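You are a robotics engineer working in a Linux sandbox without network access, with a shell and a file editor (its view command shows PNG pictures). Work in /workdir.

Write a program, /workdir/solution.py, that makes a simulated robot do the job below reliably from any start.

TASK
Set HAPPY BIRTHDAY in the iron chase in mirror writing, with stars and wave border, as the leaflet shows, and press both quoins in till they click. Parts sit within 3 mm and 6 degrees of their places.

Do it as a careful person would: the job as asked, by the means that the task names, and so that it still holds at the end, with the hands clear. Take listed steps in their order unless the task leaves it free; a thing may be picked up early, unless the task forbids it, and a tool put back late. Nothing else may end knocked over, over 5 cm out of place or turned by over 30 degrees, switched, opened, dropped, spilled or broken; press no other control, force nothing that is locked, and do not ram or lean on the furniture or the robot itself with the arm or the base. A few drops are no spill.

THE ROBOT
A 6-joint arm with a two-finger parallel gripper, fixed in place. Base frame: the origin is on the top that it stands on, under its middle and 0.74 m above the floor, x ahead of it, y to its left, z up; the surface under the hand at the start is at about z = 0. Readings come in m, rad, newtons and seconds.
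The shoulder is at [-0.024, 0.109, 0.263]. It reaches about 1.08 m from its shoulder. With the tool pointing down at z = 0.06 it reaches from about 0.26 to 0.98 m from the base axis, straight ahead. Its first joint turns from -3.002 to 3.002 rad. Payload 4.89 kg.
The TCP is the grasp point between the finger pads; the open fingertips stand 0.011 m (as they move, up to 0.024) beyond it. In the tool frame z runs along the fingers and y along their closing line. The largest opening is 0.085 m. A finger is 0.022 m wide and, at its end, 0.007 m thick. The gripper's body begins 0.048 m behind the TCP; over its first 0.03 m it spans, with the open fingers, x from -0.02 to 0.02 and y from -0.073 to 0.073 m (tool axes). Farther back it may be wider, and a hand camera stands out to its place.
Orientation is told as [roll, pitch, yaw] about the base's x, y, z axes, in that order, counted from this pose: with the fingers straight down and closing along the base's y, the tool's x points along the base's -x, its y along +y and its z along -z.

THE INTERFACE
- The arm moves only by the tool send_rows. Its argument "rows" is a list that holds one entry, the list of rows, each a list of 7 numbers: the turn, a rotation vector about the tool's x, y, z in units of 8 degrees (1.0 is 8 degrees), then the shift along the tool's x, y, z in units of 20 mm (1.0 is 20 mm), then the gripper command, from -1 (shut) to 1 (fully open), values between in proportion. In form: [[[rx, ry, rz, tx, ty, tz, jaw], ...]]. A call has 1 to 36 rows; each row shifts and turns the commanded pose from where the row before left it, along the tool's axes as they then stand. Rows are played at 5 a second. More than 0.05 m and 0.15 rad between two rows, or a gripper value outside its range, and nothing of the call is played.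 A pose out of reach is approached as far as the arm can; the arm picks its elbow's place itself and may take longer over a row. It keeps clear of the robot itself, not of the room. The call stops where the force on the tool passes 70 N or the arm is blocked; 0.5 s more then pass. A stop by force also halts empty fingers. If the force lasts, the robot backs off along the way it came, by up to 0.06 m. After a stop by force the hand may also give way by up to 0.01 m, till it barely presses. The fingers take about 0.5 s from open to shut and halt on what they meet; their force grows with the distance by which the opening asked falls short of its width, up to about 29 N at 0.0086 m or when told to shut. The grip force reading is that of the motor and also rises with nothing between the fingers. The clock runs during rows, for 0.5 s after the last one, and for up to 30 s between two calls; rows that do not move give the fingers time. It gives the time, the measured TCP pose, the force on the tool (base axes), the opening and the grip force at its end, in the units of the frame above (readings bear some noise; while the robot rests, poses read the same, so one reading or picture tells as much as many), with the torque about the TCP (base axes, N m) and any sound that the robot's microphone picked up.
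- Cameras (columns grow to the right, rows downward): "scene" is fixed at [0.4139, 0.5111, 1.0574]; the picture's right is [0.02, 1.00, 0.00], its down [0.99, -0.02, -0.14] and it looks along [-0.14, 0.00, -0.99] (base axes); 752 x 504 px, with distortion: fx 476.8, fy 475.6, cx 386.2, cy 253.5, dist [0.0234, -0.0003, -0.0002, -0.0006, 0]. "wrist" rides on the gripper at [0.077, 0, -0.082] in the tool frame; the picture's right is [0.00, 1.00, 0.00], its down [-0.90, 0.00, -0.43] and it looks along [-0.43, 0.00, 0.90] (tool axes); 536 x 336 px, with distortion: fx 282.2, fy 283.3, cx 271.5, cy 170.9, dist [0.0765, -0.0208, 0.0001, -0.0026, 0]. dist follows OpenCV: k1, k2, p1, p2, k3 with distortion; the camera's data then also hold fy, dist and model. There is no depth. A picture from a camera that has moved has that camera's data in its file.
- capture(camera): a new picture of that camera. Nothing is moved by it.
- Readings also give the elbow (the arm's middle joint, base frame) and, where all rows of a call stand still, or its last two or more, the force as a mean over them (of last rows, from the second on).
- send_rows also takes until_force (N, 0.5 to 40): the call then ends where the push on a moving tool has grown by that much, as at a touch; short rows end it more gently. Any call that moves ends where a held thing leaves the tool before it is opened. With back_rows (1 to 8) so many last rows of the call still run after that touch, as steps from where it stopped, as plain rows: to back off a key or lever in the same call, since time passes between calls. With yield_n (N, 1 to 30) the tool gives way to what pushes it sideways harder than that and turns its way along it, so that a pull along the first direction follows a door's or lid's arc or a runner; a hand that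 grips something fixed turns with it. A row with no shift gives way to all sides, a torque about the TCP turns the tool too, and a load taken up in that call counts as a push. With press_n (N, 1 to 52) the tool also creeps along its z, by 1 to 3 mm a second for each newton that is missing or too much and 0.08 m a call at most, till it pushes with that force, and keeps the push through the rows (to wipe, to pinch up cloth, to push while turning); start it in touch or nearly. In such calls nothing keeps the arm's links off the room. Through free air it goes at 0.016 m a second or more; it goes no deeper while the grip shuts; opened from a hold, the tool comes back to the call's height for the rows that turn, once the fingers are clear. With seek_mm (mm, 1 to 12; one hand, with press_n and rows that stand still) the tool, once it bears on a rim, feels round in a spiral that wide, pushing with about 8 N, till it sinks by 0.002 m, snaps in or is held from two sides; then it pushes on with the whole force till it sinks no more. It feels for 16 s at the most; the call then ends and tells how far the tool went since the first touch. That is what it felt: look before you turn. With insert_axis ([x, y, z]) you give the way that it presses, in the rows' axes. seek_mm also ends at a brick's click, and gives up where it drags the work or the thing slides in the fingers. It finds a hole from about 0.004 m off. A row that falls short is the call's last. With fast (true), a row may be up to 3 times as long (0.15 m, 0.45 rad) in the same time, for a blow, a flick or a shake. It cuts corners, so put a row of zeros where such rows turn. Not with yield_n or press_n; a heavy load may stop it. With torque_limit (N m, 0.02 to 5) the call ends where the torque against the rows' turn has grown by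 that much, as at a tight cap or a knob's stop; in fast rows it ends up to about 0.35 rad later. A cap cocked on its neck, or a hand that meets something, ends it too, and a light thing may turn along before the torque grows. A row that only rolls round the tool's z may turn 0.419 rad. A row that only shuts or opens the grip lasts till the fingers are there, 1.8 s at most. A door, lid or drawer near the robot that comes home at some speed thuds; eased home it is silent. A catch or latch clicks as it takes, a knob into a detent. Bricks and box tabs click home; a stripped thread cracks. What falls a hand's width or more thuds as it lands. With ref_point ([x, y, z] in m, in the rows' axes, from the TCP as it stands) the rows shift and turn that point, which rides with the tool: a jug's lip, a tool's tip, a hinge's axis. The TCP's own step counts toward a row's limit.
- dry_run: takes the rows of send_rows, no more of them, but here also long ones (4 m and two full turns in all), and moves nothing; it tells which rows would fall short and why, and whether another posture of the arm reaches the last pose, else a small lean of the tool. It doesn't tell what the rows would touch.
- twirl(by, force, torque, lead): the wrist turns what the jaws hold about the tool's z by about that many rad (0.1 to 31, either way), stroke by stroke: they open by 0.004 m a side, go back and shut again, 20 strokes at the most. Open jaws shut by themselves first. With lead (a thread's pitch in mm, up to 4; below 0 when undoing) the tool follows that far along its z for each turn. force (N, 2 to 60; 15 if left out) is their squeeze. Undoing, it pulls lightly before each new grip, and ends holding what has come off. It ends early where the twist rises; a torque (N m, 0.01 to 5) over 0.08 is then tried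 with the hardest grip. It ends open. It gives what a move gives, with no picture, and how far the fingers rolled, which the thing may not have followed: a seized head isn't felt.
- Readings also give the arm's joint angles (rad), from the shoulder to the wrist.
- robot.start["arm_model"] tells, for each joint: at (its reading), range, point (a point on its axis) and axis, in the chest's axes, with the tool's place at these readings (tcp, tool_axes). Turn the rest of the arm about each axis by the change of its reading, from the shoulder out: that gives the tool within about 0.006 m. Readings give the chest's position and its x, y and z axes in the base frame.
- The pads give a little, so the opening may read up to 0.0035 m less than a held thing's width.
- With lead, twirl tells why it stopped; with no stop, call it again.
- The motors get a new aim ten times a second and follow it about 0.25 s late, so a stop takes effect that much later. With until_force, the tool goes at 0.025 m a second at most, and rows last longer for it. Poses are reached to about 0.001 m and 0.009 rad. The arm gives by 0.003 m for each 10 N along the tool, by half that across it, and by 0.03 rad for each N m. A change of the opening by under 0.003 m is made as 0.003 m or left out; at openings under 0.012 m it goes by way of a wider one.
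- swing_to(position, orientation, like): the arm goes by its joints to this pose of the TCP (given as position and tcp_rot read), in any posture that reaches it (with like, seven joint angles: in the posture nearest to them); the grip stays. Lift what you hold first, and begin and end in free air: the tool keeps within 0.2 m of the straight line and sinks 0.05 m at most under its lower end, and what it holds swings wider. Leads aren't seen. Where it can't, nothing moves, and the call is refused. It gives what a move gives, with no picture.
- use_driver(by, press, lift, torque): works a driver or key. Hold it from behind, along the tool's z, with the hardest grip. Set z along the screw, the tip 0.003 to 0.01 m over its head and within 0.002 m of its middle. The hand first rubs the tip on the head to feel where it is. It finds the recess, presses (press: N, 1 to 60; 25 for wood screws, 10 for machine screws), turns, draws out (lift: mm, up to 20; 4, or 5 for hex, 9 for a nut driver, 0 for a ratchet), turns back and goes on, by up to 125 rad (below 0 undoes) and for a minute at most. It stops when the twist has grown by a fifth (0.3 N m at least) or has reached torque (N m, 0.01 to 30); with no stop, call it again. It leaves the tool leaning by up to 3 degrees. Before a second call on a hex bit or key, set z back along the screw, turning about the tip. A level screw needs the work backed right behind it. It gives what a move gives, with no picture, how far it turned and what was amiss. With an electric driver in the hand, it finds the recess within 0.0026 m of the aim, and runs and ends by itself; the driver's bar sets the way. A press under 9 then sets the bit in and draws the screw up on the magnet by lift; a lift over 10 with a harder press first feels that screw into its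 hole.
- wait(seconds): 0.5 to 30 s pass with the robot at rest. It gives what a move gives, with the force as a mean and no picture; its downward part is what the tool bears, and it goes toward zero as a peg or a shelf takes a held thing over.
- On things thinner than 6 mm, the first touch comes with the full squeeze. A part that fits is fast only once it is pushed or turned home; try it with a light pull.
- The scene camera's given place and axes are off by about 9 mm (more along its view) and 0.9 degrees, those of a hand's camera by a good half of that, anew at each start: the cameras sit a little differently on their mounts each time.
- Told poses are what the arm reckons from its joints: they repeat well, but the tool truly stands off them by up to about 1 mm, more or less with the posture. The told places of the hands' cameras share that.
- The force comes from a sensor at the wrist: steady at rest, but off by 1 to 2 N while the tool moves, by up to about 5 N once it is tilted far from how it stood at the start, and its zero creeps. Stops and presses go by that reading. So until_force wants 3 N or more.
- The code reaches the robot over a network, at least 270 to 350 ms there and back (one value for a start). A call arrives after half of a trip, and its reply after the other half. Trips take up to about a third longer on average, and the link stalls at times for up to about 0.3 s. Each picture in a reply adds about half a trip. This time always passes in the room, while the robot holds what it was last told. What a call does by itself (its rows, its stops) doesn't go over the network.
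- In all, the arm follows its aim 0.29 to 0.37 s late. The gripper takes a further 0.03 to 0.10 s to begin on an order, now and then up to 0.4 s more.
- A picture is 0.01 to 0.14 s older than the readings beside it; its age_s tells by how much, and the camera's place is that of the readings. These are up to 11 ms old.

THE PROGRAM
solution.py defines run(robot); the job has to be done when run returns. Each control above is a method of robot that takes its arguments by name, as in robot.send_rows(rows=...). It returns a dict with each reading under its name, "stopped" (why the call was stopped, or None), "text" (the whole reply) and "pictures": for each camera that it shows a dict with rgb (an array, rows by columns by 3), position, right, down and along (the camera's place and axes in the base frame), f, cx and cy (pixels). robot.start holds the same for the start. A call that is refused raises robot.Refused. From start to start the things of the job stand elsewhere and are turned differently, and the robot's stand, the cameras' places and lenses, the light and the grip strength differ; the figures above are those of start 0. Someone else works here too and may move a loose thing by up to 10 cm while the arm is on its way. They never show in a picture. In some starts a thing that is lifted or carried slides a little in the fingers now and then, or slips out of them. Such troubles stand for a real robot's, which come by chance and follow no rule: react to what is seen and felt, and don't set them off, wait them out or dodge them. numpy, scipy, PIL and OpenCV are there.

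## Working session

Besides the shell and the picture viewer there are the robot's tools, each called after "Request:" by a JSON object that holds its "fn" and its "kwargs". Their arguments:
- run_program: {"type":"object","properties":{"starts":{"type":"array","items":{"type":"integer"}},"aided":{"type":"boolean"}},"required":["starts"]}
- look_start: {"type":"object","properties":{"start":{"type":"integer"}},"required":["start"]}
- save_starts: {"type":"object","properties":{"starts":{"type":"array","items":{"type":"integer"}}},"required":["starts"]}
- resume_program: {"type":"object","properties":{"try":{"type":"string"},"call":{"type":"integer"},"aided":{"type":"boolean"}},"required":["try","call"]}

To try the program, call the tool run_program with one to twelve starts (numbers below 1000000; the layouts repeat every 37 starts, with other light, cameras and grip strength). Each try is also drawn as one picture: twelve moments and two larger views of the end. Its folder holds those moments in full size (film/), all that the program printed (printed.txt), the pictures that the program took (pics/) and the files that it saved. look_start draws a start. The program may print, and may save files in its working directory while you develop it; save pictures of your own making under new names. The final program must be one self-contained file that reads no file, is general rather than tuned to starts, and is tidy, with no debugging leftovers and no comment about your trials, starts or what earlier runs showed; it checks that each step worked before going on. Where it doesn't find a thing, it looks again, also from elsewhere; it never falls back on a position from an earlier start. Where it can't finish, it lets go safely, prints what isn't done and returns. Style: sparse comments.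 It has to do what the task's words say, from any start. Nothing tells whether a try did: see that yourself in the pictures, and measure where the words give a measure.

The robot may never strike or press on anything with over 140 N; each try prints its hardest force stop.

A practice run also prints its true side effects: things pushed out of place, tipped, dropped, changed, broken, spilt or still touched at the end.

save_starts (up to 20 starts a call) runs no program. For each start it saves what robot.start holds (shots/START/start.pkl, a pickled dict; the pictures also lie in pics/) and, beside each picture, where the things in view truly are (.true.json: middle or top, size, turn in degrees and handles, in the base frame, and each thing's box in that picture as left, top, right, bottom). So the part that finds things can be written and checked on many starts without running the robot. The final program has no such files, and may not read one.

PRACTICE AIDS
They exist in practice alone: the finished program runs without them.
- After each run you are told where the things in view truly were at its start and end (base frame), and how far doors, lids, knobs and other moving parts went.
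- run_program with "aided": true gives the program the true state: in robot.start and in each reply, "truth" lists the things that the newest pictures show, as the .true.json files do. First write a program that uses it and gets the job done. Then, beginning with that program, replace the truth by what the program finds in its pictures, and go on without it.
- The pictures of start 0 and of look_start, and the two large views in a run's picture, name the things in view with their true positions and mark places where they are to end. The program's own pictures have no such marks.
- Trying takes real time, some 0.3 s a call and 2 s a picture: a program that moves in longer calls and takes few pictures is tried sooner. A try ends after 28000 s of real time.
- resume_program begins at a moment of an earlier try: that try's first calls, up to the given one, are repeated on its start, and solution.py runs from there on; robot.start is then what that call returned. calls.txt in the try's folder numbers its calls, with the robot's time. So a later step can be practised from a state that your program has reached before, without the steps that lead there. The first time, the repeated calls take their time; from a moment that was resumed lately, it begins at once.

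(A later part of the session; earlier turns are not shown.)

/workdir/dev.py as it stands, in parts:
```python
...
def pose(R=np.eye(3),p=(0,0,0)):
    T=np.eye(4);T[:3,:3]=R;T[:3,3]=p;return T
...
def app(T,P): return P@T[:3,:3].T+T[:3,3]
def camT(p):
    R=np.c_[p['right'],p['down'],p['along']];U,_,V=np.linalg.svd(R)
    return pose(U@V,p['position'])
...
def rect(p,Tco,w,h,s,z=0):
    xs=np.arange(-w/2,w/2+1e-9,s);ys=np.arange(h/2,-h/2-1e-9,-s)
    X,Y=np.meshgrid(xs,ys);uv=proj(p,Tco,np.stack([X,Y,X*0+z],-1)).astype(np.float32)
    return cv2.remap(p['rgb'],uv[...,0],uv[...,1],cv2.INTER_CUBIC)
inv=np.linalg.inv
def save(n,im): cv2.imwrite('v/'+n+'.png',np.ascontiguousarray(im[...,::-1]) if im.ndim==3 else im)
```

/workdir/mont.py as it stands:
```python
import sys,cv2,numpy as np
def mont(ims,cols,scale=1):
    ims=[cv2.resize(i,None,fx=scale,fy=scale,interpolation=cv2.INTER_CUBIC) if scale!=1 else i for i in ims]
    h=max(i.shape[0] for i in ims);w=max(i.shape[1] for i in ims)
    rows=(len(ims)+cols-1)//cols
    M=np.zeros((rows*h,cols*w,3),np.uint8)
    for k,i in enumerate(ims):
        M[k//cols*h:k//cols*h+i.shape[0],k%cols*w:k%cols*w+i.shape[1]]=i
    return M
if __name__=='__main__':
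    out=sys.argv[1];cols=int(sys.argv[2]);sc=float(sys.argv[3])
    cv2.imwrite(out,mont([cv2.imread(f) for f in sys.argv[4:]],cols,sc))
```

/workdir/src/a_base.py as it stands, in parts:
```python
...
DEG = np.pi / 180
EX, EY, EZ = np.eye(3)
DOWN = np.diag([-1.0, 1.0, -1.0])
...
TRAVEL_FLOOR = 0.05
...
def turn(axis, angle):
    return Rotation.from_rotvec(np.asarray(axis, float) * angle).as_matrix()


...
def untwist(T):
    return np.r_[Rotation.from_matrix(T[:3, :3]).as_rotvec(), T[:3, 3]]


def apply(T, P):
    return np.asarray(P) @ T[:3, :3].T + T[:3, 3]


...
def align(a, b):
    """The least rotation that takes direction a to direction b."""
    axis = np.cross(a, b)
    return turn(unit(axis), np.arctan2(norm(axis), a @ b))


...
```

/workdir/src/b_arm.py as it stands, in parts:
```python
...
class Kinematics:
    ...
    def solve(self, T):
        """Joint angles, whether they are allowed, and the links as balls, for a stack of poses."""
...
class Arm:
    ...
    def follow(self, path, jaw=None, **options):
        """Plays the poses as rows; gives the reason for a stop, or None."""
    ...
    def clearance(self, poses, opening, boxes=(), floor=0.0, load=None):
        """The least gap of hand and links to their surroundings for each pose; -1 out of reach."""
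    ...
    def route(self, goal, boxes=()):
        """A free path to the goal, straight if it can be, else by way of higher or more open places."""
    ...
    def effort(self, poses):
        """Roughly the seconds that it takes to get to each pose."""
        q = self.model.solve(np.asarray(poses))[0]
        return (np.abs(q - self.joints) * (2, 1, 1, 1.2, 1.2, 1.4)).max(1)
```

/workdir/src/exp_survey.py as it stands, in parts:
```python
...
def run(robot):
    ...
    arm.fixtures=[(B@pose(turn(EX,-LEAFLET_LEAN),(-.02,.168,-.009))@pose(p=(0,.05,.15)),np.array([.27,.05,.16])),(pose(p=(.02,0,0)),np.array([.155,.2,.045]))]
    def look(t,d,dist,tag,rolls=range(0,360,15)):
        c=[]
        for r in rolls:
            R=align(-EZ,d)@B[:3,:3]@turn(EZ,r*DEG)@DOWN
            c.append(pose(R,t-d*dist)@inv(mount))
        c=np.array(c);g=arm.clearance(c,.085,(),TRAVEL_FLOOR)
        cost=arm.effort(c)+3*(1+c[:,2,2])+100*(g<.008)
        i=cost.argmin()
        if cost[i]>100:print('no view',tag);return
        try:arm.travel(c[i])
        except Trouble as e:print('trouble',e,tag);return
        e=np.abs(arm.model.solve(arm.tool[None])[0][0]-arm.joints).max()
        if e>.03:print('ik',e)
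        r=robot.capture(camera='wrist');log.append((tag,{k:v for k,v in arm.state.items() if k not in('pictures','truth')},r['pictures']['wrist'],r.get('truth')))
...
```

View /workdir/v/a.png

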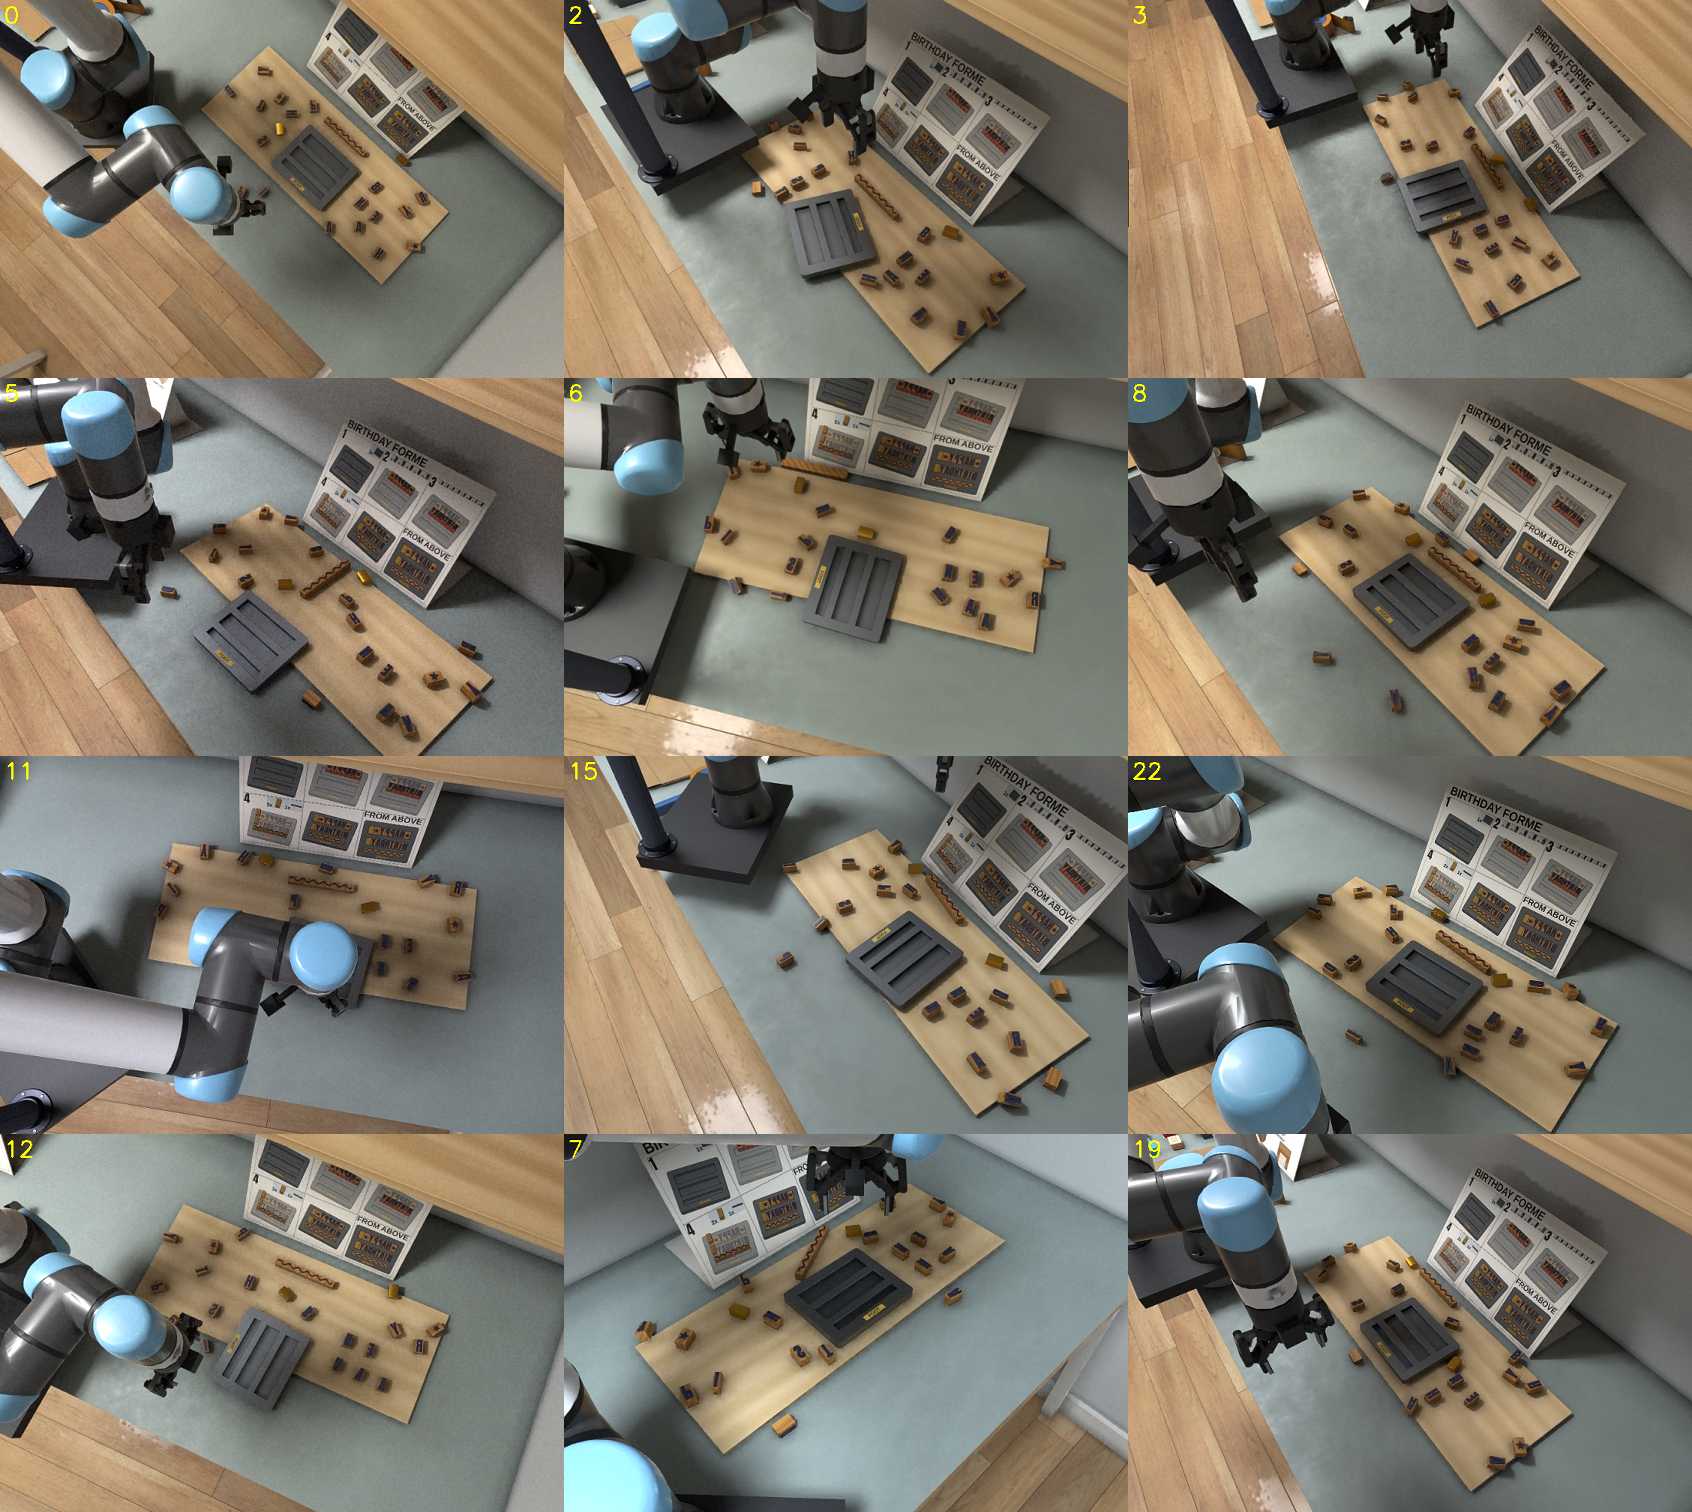

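```bash
cd /workdir; cat > /tmp/a.py <<'E'
import sys;sys.path.insert(0,'/workdir')
from dev import *
B=pickle.load(open('boards.pkl','rb'))
def ray(p,uv):
    K=np.array([[p['f'],0,p['cx']],[0,p['fy'],p['cy']],[0,0,1]])
    x=cv2.undistortPoints(np.array([[uv]],float),K,np.array(p['dist']))[0,0]
    T=camT(p);return T[:3,3],T[:3,:3]@np.r_[x,1]
E={0:((340,0),(563,195),(0,0)),2:((900,0),(1127,125),(564,0)),5:((295,378),(563,445),(0,378)),8:((1497,378),(1691,470),(1128,378)),11:((300,756),(563,783),(0,756)),12:((830,1134),(1127,1240),(564,1134)),19:((1440,1134),(1691,1255),(1128,1134)),22:((1500,756),(1691,810),(1128,756)),3:((1500,0),(1691,190),(1128,0))}
for s,(a,b,o) in E.items():
    p=pickle.load(open(f'shots/{s}/start.pkl','rb'))['pictures']['scene']
    out=[]
    for q in(a,b):
        c,d=ray(p,(np.array(q)-o)/.75);c=app(inv(B[s]),c);d=B[s][:3,:3].T@d
        out.append([ (c+d*(z-c[2])/d[2])[:2].round(3) for z in (.4,.5,.6)])
    print(s,c.round(2),*out[0],'|',*out[1])
for s,q,o in[(6,(620,680),(564,378)),(2,(655,170),(564,0)),(15,(658,848),(564,756)),(3,(1272,108),(1128,0)),(11,(30,1113),(0,756))]:
    p=pickle.load(open(f'shots/{s}/start.pkl','rb'))['pictures']['scene']
    c,d=ray(p,(np.array(q)-o)/.75);print('pole',s,(c+d*(.045-c[2])/d[2]).round(3))
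for s in (2,6,8,15,22):
    st,Bb,log=pickle.load(open(f'runs/007_start{s}/log.pkl','rb'))
    print(s,app(inv(Bb),np.array([.06,0,0])).round(3))
    for tag,state,pic,tr in log:
        print('  ',tag,app(inv(Bb),np.array(state['elbow'])).round(3),np.round(state['joint angles'],2))
    if s==6:break
print(st['arm_model'])
E
python3 /tmp/a.py
```

```text
0 [ 0.1  -0.24  1.05] [-0.158  0.164] [-0.118  0.103] [-0.078  0.041] | [0.394 0.167] [0.349 0.105] [0.303 0.043]
2 [ 0.47 -0.4   0.86] [-0.153  0.203] [-0.017  0.072] [ 0.119 -0.059] | [0.337 0.228] [0.367 0.092] [ 0.396 -0.045]
5 [ 0.42 -0.46  0.87] [-0.24   0.137] [-0.1    0.009] [ 0.041 -0.118] | [0.221 0.319] [0.263 0.153] [ 0.305 -0.014]
8 [ 0.46 -0.44  0.82] [-0.045  0.218] [0.076 0.062] [ 0.196 -0.094] | [0.32  0.219] [0.354 0.063] [ 0.388 -0.093]
11 [-0.02 -0.24  1.05] [-0.069  0.17 ] [-0.063  0.107] [-0.056  0.044] | [0.331 0.183] [0.276 0.117] [0.221 0.052]
12 [ 0.1  -0.24  1.06] [-0.113  0.167] [-0.08   0.105] [-0.047  0.042] | [0.387 0.175] [0.343 0.112] [0.3   0.048]
19 [ 0.51 -0.37  0.82] [-0.154  0.158] [0.004 0.032] [ 0.163 -0.094] | [0.362 0.237] [0.398 0.092] [ 0.433 -0.053]
22 [ 0.4  -0.55  0.91] [-0.053  0.258] [0.035 0.099] [ 0.124 -0.061] | [0.293 0.309] [0.313 0.14 ] [ 0.334 -0.03 ]
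3 [ 0.44 -0.33  0.9 ] [-0.16   0.146] [-0.039  0.051] [ 0.082 -0.044] | [0.363 0.168] [0.379 0.068] [ 0.394 -0.031]
pole 6 [-0.083 -0.123  0.045]
pole 2 [-0.098 -0.106  0.045]
pole 15 [-0.126 -0.14   0.045]
pole 3 [-0.092 -0.125  0.045]
pole 11 [-0.112 -0.171  0.045]
2 [-0.504 -0.196 -0.009]
   survey [-0.649 -0.197  0.654] [-1.52 -0.35  0.    2.63  2.03  1.94 -0.95]
   survey [-0.48  -0.187  0.678] [-1.5   0.06  0.    2.35  2.24  1.99 -1.2 ]
   survey [-0.365 -0.18   0.655] [-1.51  0.34  0.    2.03  2.33  2.02 -1.5 ]
   survey [-0.269 -0.179  0.608] [-1.53  0.59  0.    1.66  2.35  2.01 -1.81]
   survey [-0.182 -0.184  0.532] [-1.56  0.86  0.    1.19  2.28  1.96 -2.12]
   survey [-0.514 -0.198  0.679] [-0.63 -0.02  0.    2.42  2.21  1.98 -1.12]
   top letter d block [-0.402 -0.178  0.666] [-1.47  0.25  0.    2.63  2.83  2.01 -1.46]
   obl letter h block [-0.365 -0.171  0.655] [-1.44  0.34  0.    2.22  2.37  1.27 -1.02]
   obl letter a block [-0.207 -0.222  0.557] [-1.68  0.78  0.    1.41  2.04  1.34 -1.48]
   top letter p block [-0.426 -0.133  0.667] [-0.96  0.24  0.    2.35  2.17  1.75 -0.4 ]
   q [-0.349 -0.123  0.643] [-1.17  0.42  0.    2.05  2.26  1.5  -0.7 ]
6 [-0.534 -0.262 -0.009]
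   survey [-0.611 -0.281  0.672] [-1.24 -0.19  0.    2.53  2.09  1.93 -0.93]
   survey [-0.465 -0.24   0.673] [-1.35  0.17  0.    2.19  2.14  1.96 -1.04]
   survey [-0.345 -0.225  0.633] [-1.41  0.47  0.    1.76  2.04  1.98 -1.11]
   survey [-0.255 -0.217  0.571] [-1.44  0.73  0.    1.36  2.02  2.01 -1.42]
   survey [-0.168 -0.215  0.464] [-1.46  1.05  0.    0.77  1.9   2.01 -1.74]
   survey [-0.178 -0.131  0.445] [-1.24  1.1   0.    0.7   2.01  1.96 -2.06]
   top letter d block [-0.436 -0.228  0.666] [-1.3   0.25  0.    2.44  2.45  1.95 -1.  ]
   obl letter d block [-0.513 -0.261  0.679] [-1.88  0.05  0.    2.61  2.49  1.42 -1.67]
   obl star block [-0.425 -0.176  0.656] [-0.95  0.33  0.    2.57  3.24  1.47 -1.39]
   top letter h block [-0.371 -0.136  0.626] [-0.95  0.51  0.    2.1   2.68  2.   -1.74]
   obl letter h block [-0.377 -0.218  0.647] [-1.34  0.39  0.    2.19  2.64  1.35 -1.33]
   top letter a block [-0.203 -0.186  0.51 ] [-1.37  0.92  0.    1.27  2.34  1.99 -1.92]
   obl letter a block [-0.199 -0.272  0.515] [-1.62  0.91  0.    1.18  2.07  1.34 -1.62]
   q [-0.362 -0.153  0.627] [-1.04  0.5   0.    1.91  2.29  1.56 -0.8 ]
{'at': [-1.15454, -0.08884, 0.0, 2.13593, 2.04797, 1.56905, -1.15419], 'range': [[-2.96706, 2.96706], [-1.65806, 1.95477], [0.0, 0.0], [0.03491, 2.86234], [-1.15192, 4.76475], [-2.96706, 2.96706], [-3.05433, 3.05433]], 'point': [[0.06, 0.0, 0.0], [0.1862, 0.0558, 0.0], [0.1862, 0.0558, 0.0], [0.0512, 0.0373, 0.4234], [0.192, -0.2813, 0.2436], [0.3082, -0.2299, 0.2436], [0.3488, -0.3214, 0.1437]], 'axis': [[0.0, 0.0, 1.0], [0.9146, 0.4043, 0.0], [0.0, 0.0, 0.0], [0.9146, 0.4043, 0.0], [-0.9146, -0.4043, 0.0], [-0.4043, 0.9146, -0.0009], [0.002, -0.0001, -1.0]], 'slides': [False, False, False, False, False, False, False], 'tcp': [0.3491, -0.3214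, 0.0017], 'tool_axes': [[-1.0, 0.0003, -0.002], [0.0003, 1.0, -0.0001], [0.002, -0.0001, -1.0]]}
```

```bash
cd /workdir; cat > /tmp/a.py <<'E'
import sys;sys.path.insert(0,'/workdir')
from dev import *
B=pickle.load(open('boards.pkl','rb'))
ims=[]
for s in range(37):
    p=pickle.load(open(f'shots/{s}/start.pkl','rb'))['pictures']['scene']
    T=B[s]@pose(p=(-.1,.15,-.009))
    im=rect(p,inv(camT(p))@T,1.6,1.0,0.005).copy()
    im=np.clip(im*(200/np.percentile(im,95)),0,255).astype(np.uint8)
    for y in (.4,):
        r=int((.65-y)/.005);im[r,::4]=(255,0,0)
    a=app(inv(B[s]),np.array([.06,0,0]));cv2.circle(im,(int((a[0]+.9)/.005),int((.65-a[1])/.005)),4,(255,0,0),-1)
    cv2.putText(im,str(s),(5,20),0,.7,(255,255,0),2);ims.append(im)
save('a',mont(ims,6))
E
python3 /tmp/a.py
```

```text
(no output)
```

View /workdir/v/a.png

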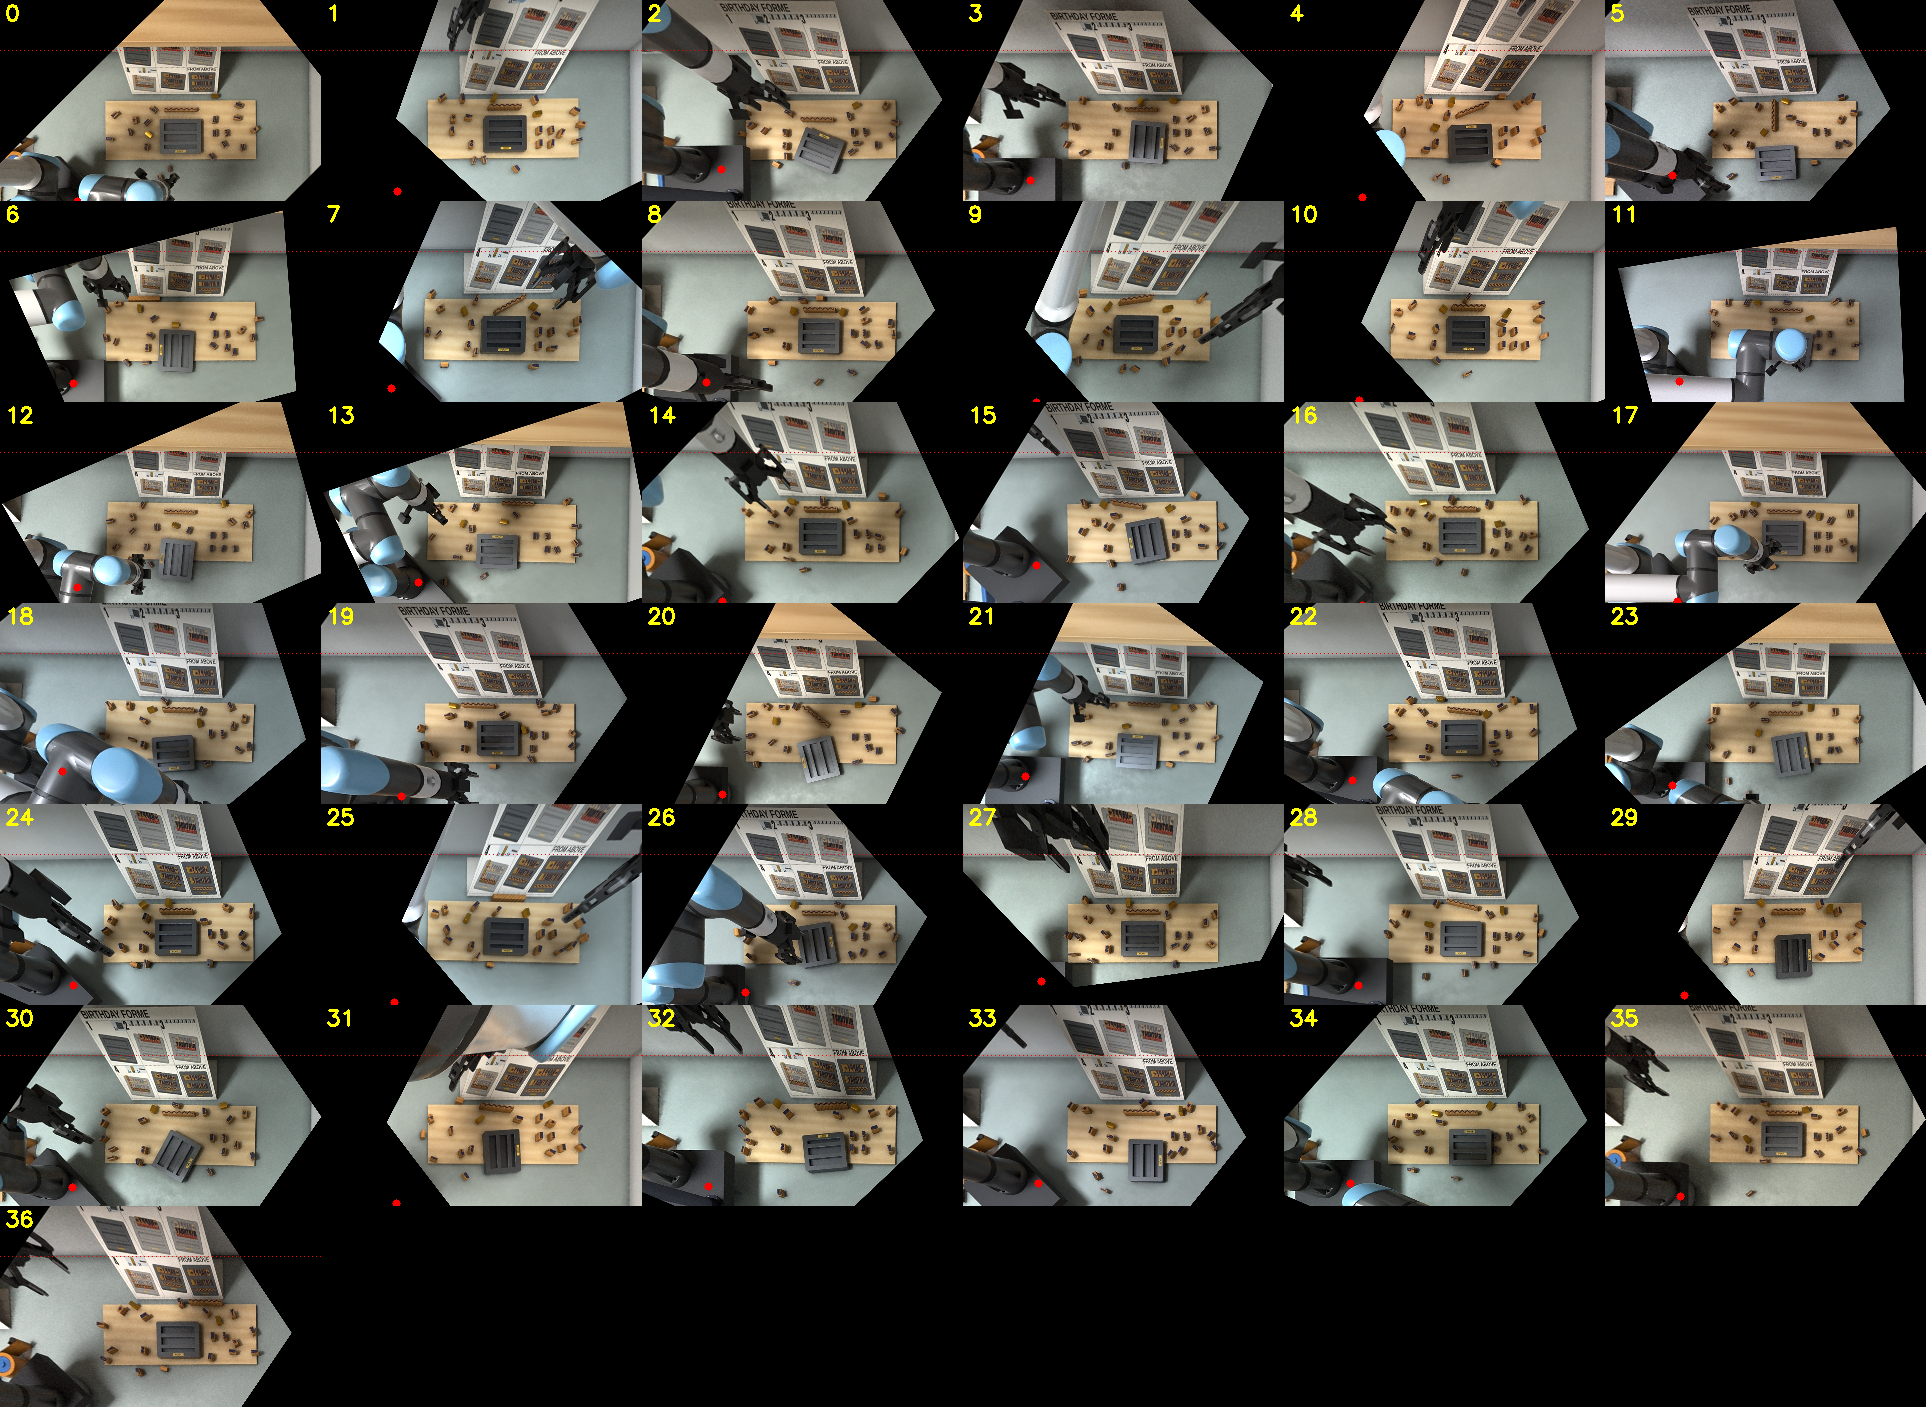

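```bash
cd /workdir; cat > /tmp/a.py <<'E'
import sys;sys.path.insert(0,'/workdir')
from dev import *
B=pickle.load(open('boards.pkl','rb'))
L=[];ims=[]
for s in range(37):
    p=pickle.load(open(f'shots/{s}/start.pkl','rb'))['pictures']['scene']
    c=app(inv(B[s]),np.array(p['position']))+[0,0,.009]
    T=B[s]@pose(p=(.1,.1,.5-.009))
    im=rect(p,inv(camT(p))@T,.8,.6,0.002).astype(float)
    ok=im.sum(2)>10
    w=(np.log(im[...,0]+8)-np.log(im[...,2]+8)>.25)&ok
    ys=[]
    for j in range(0,401,10):
        col=w[:,j];o=np.flatnonzero(ok[:,j])
        if len(o)<30:continue
        i=o[0]+3
        if col[i:i+6].all():
            while i<300 and col[i]:i+=1
            ys.append(.4-i*.002)
    if len(ys)>5:
        y=np.median(ys);print(s,c.round(3),round(y,3),round(np.std(ys),3),len(ys))
        if np.std(ys)<.01:L.append((c[1],c[2],y))
        ims.append(np.clip(im*(200/np.percentile(im,95)),0,255).astype(np.uint8))
L=np.array(L)
A=np.c_[np.ones(len(L)),-(L[:,0]-L[:,2])/(L[:,1]-.5)]
x=np.linalg.lstsq(A,L[:,2],rcond=None)[0];print(x[0],x[1]+.5,(A@x-L[:,2]).round(3))
save('a',mont(ims,5))
E
python3 /tmp/a.py
```

```text
0 [ 0.1   -0.236  1.057] 0.106 0.004 23
2 [ 0.473 -0.4    0.869] 0.138 0.001 15
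3 [ 0.441 -0.326  0.906] 0.122 0.001 16
5 [ 0.418 -0.46   0.877] 0.134 0.003 14
8 [ 0.464 -0.44   0.831] 0.146 0.001 8
11 [-0.025 -0.239  1.055] 0.102 0.003 16
12 [ 0.103 -0.243  1.066] 0.098 0.004 21
13 [ 0.114 -0.297  1.096] 0.098 0.002 20
17 [ 0.384 -0.396  1.308] 0.096 0.004 32
18 [ 0.348 -0.527  0.868] 0.164 0.0 10
19 [ 0.511 -0.371  0.828] 0.138 0.001 15
20 [ 0.354 -0.272  1.005] 0.098 0.002 13
21 [ 0.26  -0.247  1.021] 0.106 0.004 19
22 [ 0.396 -0.55   0.916] 0.15 0.001 11
23 [ 0.171 -0.282  1.052] 0.102 0.001 19
28 [ 0.409 -0.464  0.886] 0.143 0.001 14
30 [ 0.43  -0.411  0.894] 0.136 0.001 11
35 [ 0.442 -0.448  0.857] 0.14 0.001 16
0.07193998895863282 0.5442561942532632 [-0.007 -0.002 -0.001  0.008  0.004 -0.003  0.001  0.003  0.003 -0.009
  0.003  0.006 -0.004 -0.004  0.001 -0.002 -0.003  0.005]
```

View /workdir/v/a.png

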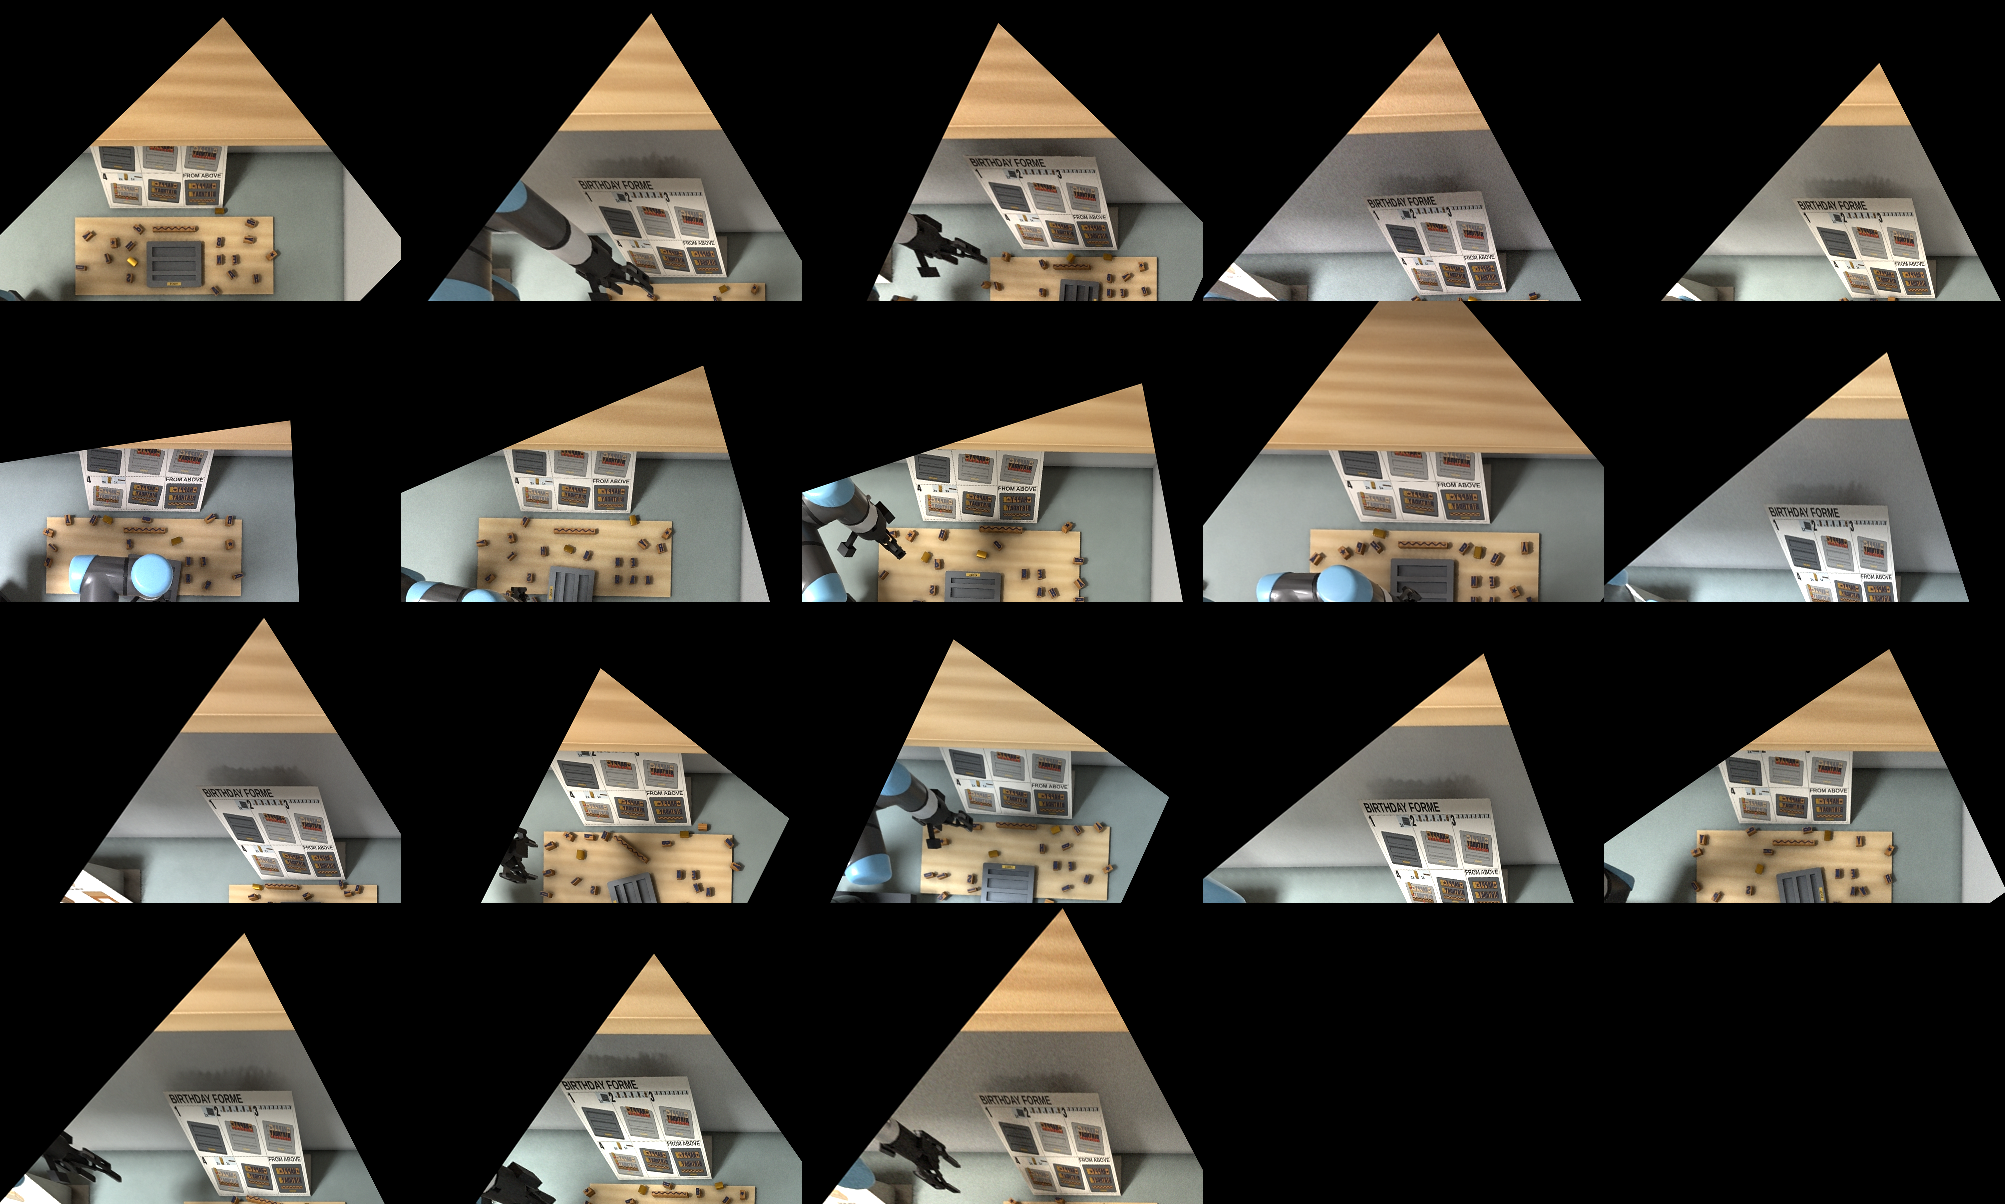

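```bash
cd /workdir
python3 - <<'E'
s=open('src/exp_survey.py').read()
i=s.index('    def look(')
s=s[:i]+'''    t=apply(B,[-.33,-.17,0]);d=-EZ;c=[]
    for r in range(0,360,15):
        R=align(-EZ,d)@B[:3,:3]@turn(EZ,r*DEG)@DOWN
        c.append(pose(R,t-d*.26)@inv(mount))
    c=np.array(c);g=arm.clearance(c,.085,(),TRAVEL_FLOOR)
    cost=arm.effort(c)+3*(1+c[:,2,2])+100*(g<.008)
    path=arm.route(c[cost.argmin()])
    print(len(path));print(arm.model.solve(np.array(path))[0].round(2)[::2])
    chain=[arm.aim,*path];steps=[untwist(inv(a)@b) for a,b in zip(chain,chain[1:])]
    rows=[[*map(float,s[:3]/(8*DEG)),*map(float,s[3:]/.02),1] for s in steps]
    r=robot.dry_run(rows=[rows]);print({k:v for k,v in r.items() if k!='pictures'})
    arm.follow(path);print(arm.state['text']);print(arm.aim[:3,3])
    r=robot.send_rows(rows=[[[0,0,0,0,0,0,1]]*3]);print(r['text'])
'''
open('src/exp_dry.py','w').write(s)
E
cat src/a_base.py src/b_arm.py src/exp_dry.py > solution.py
```

```text
(no output)
```

Request:
{"fn": "run_program", "kwargs": {"starts": [22], "aided": true}}

```text
start 22: the program ran to its end; ended at 5 s after 3 calls; force stops 0; side effects: none; picture: runs/008_start22/film.png
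truly, at the start (base frame, m): iron chase middle [0.275, -0.56, 0.019], turned -90.0 degrees; star block middle [0.406, -0.253, 0.021], turned -127.0 degrees; letter h block middle [0.345, -0.409, 0.021], turned -17.0 degrees; letter a block middle [0.243, -0.71, 0.021], turned 5.0 degrees; letter p block middle [0.331, -0.2, 0.021], turned 27.0 degrees; letter p block middle [0.405, -0.364, 0.021], turned 133.0 degrees; letter y block middle [0.298, -0.908, 0.021], turned -134.0 degrees; star block middle [0.462, -0.814, 0.019], turned 125.0 degrees; letter b block middle [0.423, -0.751, 0.021], turned 30.0 degrees; letter i block middle [0.09, -0.523, 0.012], turned 6.0 degrees; letter r block middle [0.414, -0.903, 0.021], turned 96.0 degrees; letter t block middle [0.282, -0.214, 0.021], turned -172.0 degrees; letter h block middle [0.202, -0.73, 0.021], turned -170.0 degrees; letter d block middle [0.178, -0.371, 0.021], turned 0.0 degrees; letter a block middle [0.154, -0.715, 0.017], turned -53.0 degrees; letter y block middle [0.464, -0.304, 0.018], turned -114.0 degrees
truly, at the end (base frame, m): iron chase middle [0.275, -0.56, 0.019], turned -90.0 degrees; star block middle [0.406, -0.253, 0.021], turned -127.0 degrees; letter h block middle [0.345, -0.409, 0.021], turned -17.0 degrees; letter a block middle [0.243, -0.71, 0.021], turned 5.0 degrees; letter p block middle [0.331, -0.2, 0.021], turned 27.0 degrees; letter p block middle [0.405, -0.364, 0.021], turned 133.0 degrees; letter y block middle [0.298, -0.908, 0.021], turned -134.0 degrees; star block middle [0.462, -0.814, 0.019], turned 125.0 degrees; letter b block middle [0.423, -0.751, 0.021], turned 30.0 degrees; letter i block middle [0.09, -0.523, 0.012], turned 6.0 degrees; letter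 r block middle [0.414, -0.903, 0.021], turned 96.0 degrees; letter t block middle [0.282, -0.214, 0.021], turned -172.0 degrees; letter h block middle [0.202, -0.73, 0.021], turned -170.0 degrees; letter d block middle [0.178, -0.371, 0.021], turned 0.0 degrees; letter a block middle [0.154, -0.715, 0.017], turned -53.0 degrees; letter y block middle [0.464, -0.304, 0.018], turned -114.0 degrees
': 'letter y block', 'centre': [0.298, -0.908, 0.021], 'size': [0.02, 0.034, 0.023], 'yaw': -134.0, 'tilt': 0, 'foot_top_z': [0.009, 0.032]}, {'name': 'star block', 'centre': [0.462, -0.814, 0.019], 'size': [0.021, 0.034, 0.023], 'yaw': 125.0, 'tilt': 25, 'foot_top_z': [0.0, 0.038]}, {'name': 'letter b block', 'centre': [0.423, -0.751, 0.021], 'size': [0.017, 0.034, 0.023], 'yaw': 30.0, 'tilt': 0, 'foot_top_z': [0.009, 0.032]}, {'name': 'letter i block', 'centre': [0.09, -0.523, 0.012], 'size': [0.012, 0.034, 0.023], 'yaw': 6.0, 'tilt': 0, 'foot_top_z': [0.0, 0.023]}, {'name': 'letter r block', 'centre': [0.414, -0.903, 0.021], 'size': [0.02, 0.034, 0.023], 'yaw': 96.0, 'tilt': 0, 'foot_top_z': [0.009, 0.032]}, {'name': 'letter t block', 'centre': [0.282, -0.214, 0.021], 'size': [0.015, 0.034, 0.023], 'yaw': -172.0, 'tilt': 0, 'foot_top_z': [0.009, 0.032]}, {'name': 'letter h block', 'centre': [0.202, -0.73, 0.021], 'size': [0.018, 0.034, 0.023], 'yaw': -170.0, 'tilt': 0, 'foot_top_z': [0.009, 0.032]}, {'name': 'letter d block', 'centre': [0.178, -0.371, 0.021], 'size': [0.017, 0.034, 0.023], 'yaw': 0.0, 'tilt': 0, 'foot_top_z': [0.009, 0.032]}, {'name': 'letter a block', 'centre': [0.154, -0.715, 0.017], 'size': [0.018, 0.034, 0.023], 'yaw': -53.0, 'tilt': 21, 'foot_top_z': [0.0, 0.035]}, {'name': 'letter y block', 'centre': [0.464, -0.304, 0.018], 'size': [0.02, 0.034, 0.023],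 'yaw': -114.0, 'tilt': 22, 'foot_top_z': [0.0, 0.036]}]}
time: 2.7
position: [-0.1834, -0.7485, 0.2705]
tcp_rot: [0.0, 0.0, -0.009]
force: [-0.1, 0.2, -0.2]
moment: [-0.04, -0.02, 0.0]
opening: 0.0851
grip_force: 0.1
joint angles: [-2.056, 0.747, 0.0, 0.984, 1.73, 1.571, -2.047]
elbow: [-0.069, -0.2588, 0.5748]
out of reach, approached as far as the arm can: row 1 (row 1: the arm would meet the robot's body; short by 0.028 m and 0.052 rad)
joints allow a turn about the tool's z of: [5.061, -0.873]
chest position: [-0.0001, 0.0001, 0.263]
chest axes: [[1.0, 0.0, 0.0], [0.0, 1.0, 0.0], [0.0, 0.0, 1.0]]
[ 0.16080639 -0.23715393  0.163593  ]
time: 4.4
position: [-0.1835, -0.7485, 0.2705]
tcp_rot: [0.0, 0.0, -0.009]
force: [-0.1, 0.1, 0.0]
mean force: [-0.03, 0.15, -0.15]
moment: [-0.01, -0.01, 0.0]
opening: 0.0851
grip_force: 0.1
joint angles: [-2.056, 0.747, 0.0, 0.983, 1.73, 1.571, -2.047]
elbow: [-0.069, -0.2588, 0.5748]
joints allow a turn about the tool's z of: [5.061, -0.873]
chest position: [-0.0001, 0.0001, 0.263]
chest axes: [[1.0, 0.0, 0.0], [0.0, 1.0, 0.0], [0.0, 0.0, 1.0]]
```

```bash
cd /workdir; cut -c1-900 runs/008_start22/printed.txt | head -24
```

```text
ik [ 0.001  0.    -0.    -0.    -0.     0.001]
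17
[[-2.04  0.68  1.12  1.8   1.6  -2.  ]
 [-2.01  0.54  1.39  1.94  1.65 -1.88]
 [-1.97  0.41  1.62  2.05  1.7  -1.75]
 [-1.92  0.3   1.82  2.14  1.75 -1.63]
 [-1.85  0.2   2.    2.2   1.81 -1.51]
 [-1.77  0.1   2.16  2.24  1.86 -1.39]
 [-1.66  0.01  2.3   2.25  1.91 -1.27]
 [-1.52 -0.08  2.42  2.22  1.94 -1.15]
 [-1.33 -0.16  2.52  2.14  1.96 -1.03]]
{'stopped': None, 'text': "would fall short: row 1, 2, 3, 4, 5, 6, 7, 8, 9, 10, 11, 12, 13, 14, 15, 16, 17 (row 1: the arm would meet the robot's body; short by 0.028 m and 0.052 rad; another posture of the arm reaches the last pose)", 'would fall short': "row 1, 2, 3, 4, 5, 6, 7, 8, 9, 10, 11, 12, 13, 14, 15, 16, 17 (row 1: the arm would meet the robot's body; short by 0.028 m and 0.052 rad; another posture of the arm reaches the last pose)", 'truth': [{'name': 'iron chase', 'centre': [0.275, -0.56, 0.019], 'size': [0.201, 0.168, 0.019], 'yaw': -90.0, 'tilt': 0, 'foot_top_z': [0.009, 0.028]}, {'name': 'star block', 'centre': [0.406, -0.253, 0.021], 'size': [0.021, 0.034, 0.023], 'yaw': -127.0, 'tilt': 0, 'foot_top_z': [0.009, 0.032]}, {'name': 'letter h block', 'centre': [0.345, -0.409, 0.021], 'size': [0.018, 0.034, 0.023], 'yaw': -17.0, 'tilt': 0, 'foot_top_z': [0.009, 0.032]}, {'name
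time: 2.7
position: [-0.1834, -0.7485, 0.2705]
tcp_rot: [0.0, 0.0, -0.009]
force: [-0.1, 0.2, -0.2]
moment: [-0.04, -0.02, 0.0]
opening: 0.0851
grip_force: 0.1
joint angles: [-2.056, 0.747, 0.0, 0.984, 1.73, 1.571, -2.047]
elbow: [-0.069, -0.2588, 0.5748]
out of reach, approached as far as the arm can: row 1 (row 1: the arm would meet the robot's body; short by 0.028 m and 0.052 rad)
joints allow a turn about the tool's z of: [5.061, -0.873]
chest position: [-0.0001, 0.0001, 0.263]
```

```bash
cd /workdir; cat > /tmp/a.py <<'E'
import sys;sys.path.insert(0,'/workdir')
from dev import *
B=pickle.load(open('boards.pkl','rb'))
ims=[]
for s in range(37):
    p=pickle.load(open(f'shots/{s}/start.pkl','rb'))['pictures']['scene']
    T=pose(p=(0,0,.045))
    im=rect(p,inv(camT(p))@T,.7,.7,0.0025).copy()
    if (im.sum(2)>0).mean()<.4:continue
    im=np.clip(255*(im/255.)**.5,0,255).astype(np.uint8)
    for y in np.arange(-.3,.31,.1):
        r=int((.35-y)/.0025);im[r,::4]=(255,0,0);im[::4,r]=(255,0,0)
    cv2.putText(im,f'{s} {np.degrees(np.arctan2(B[s][1,0],B[s][0,0])):.0f}',(5,20),0,.7,(255,255,0),2);ims.append(im)
save('a',mont(ims,6))
E
python3 /tmp/a.py
```

```text
(no output)
```

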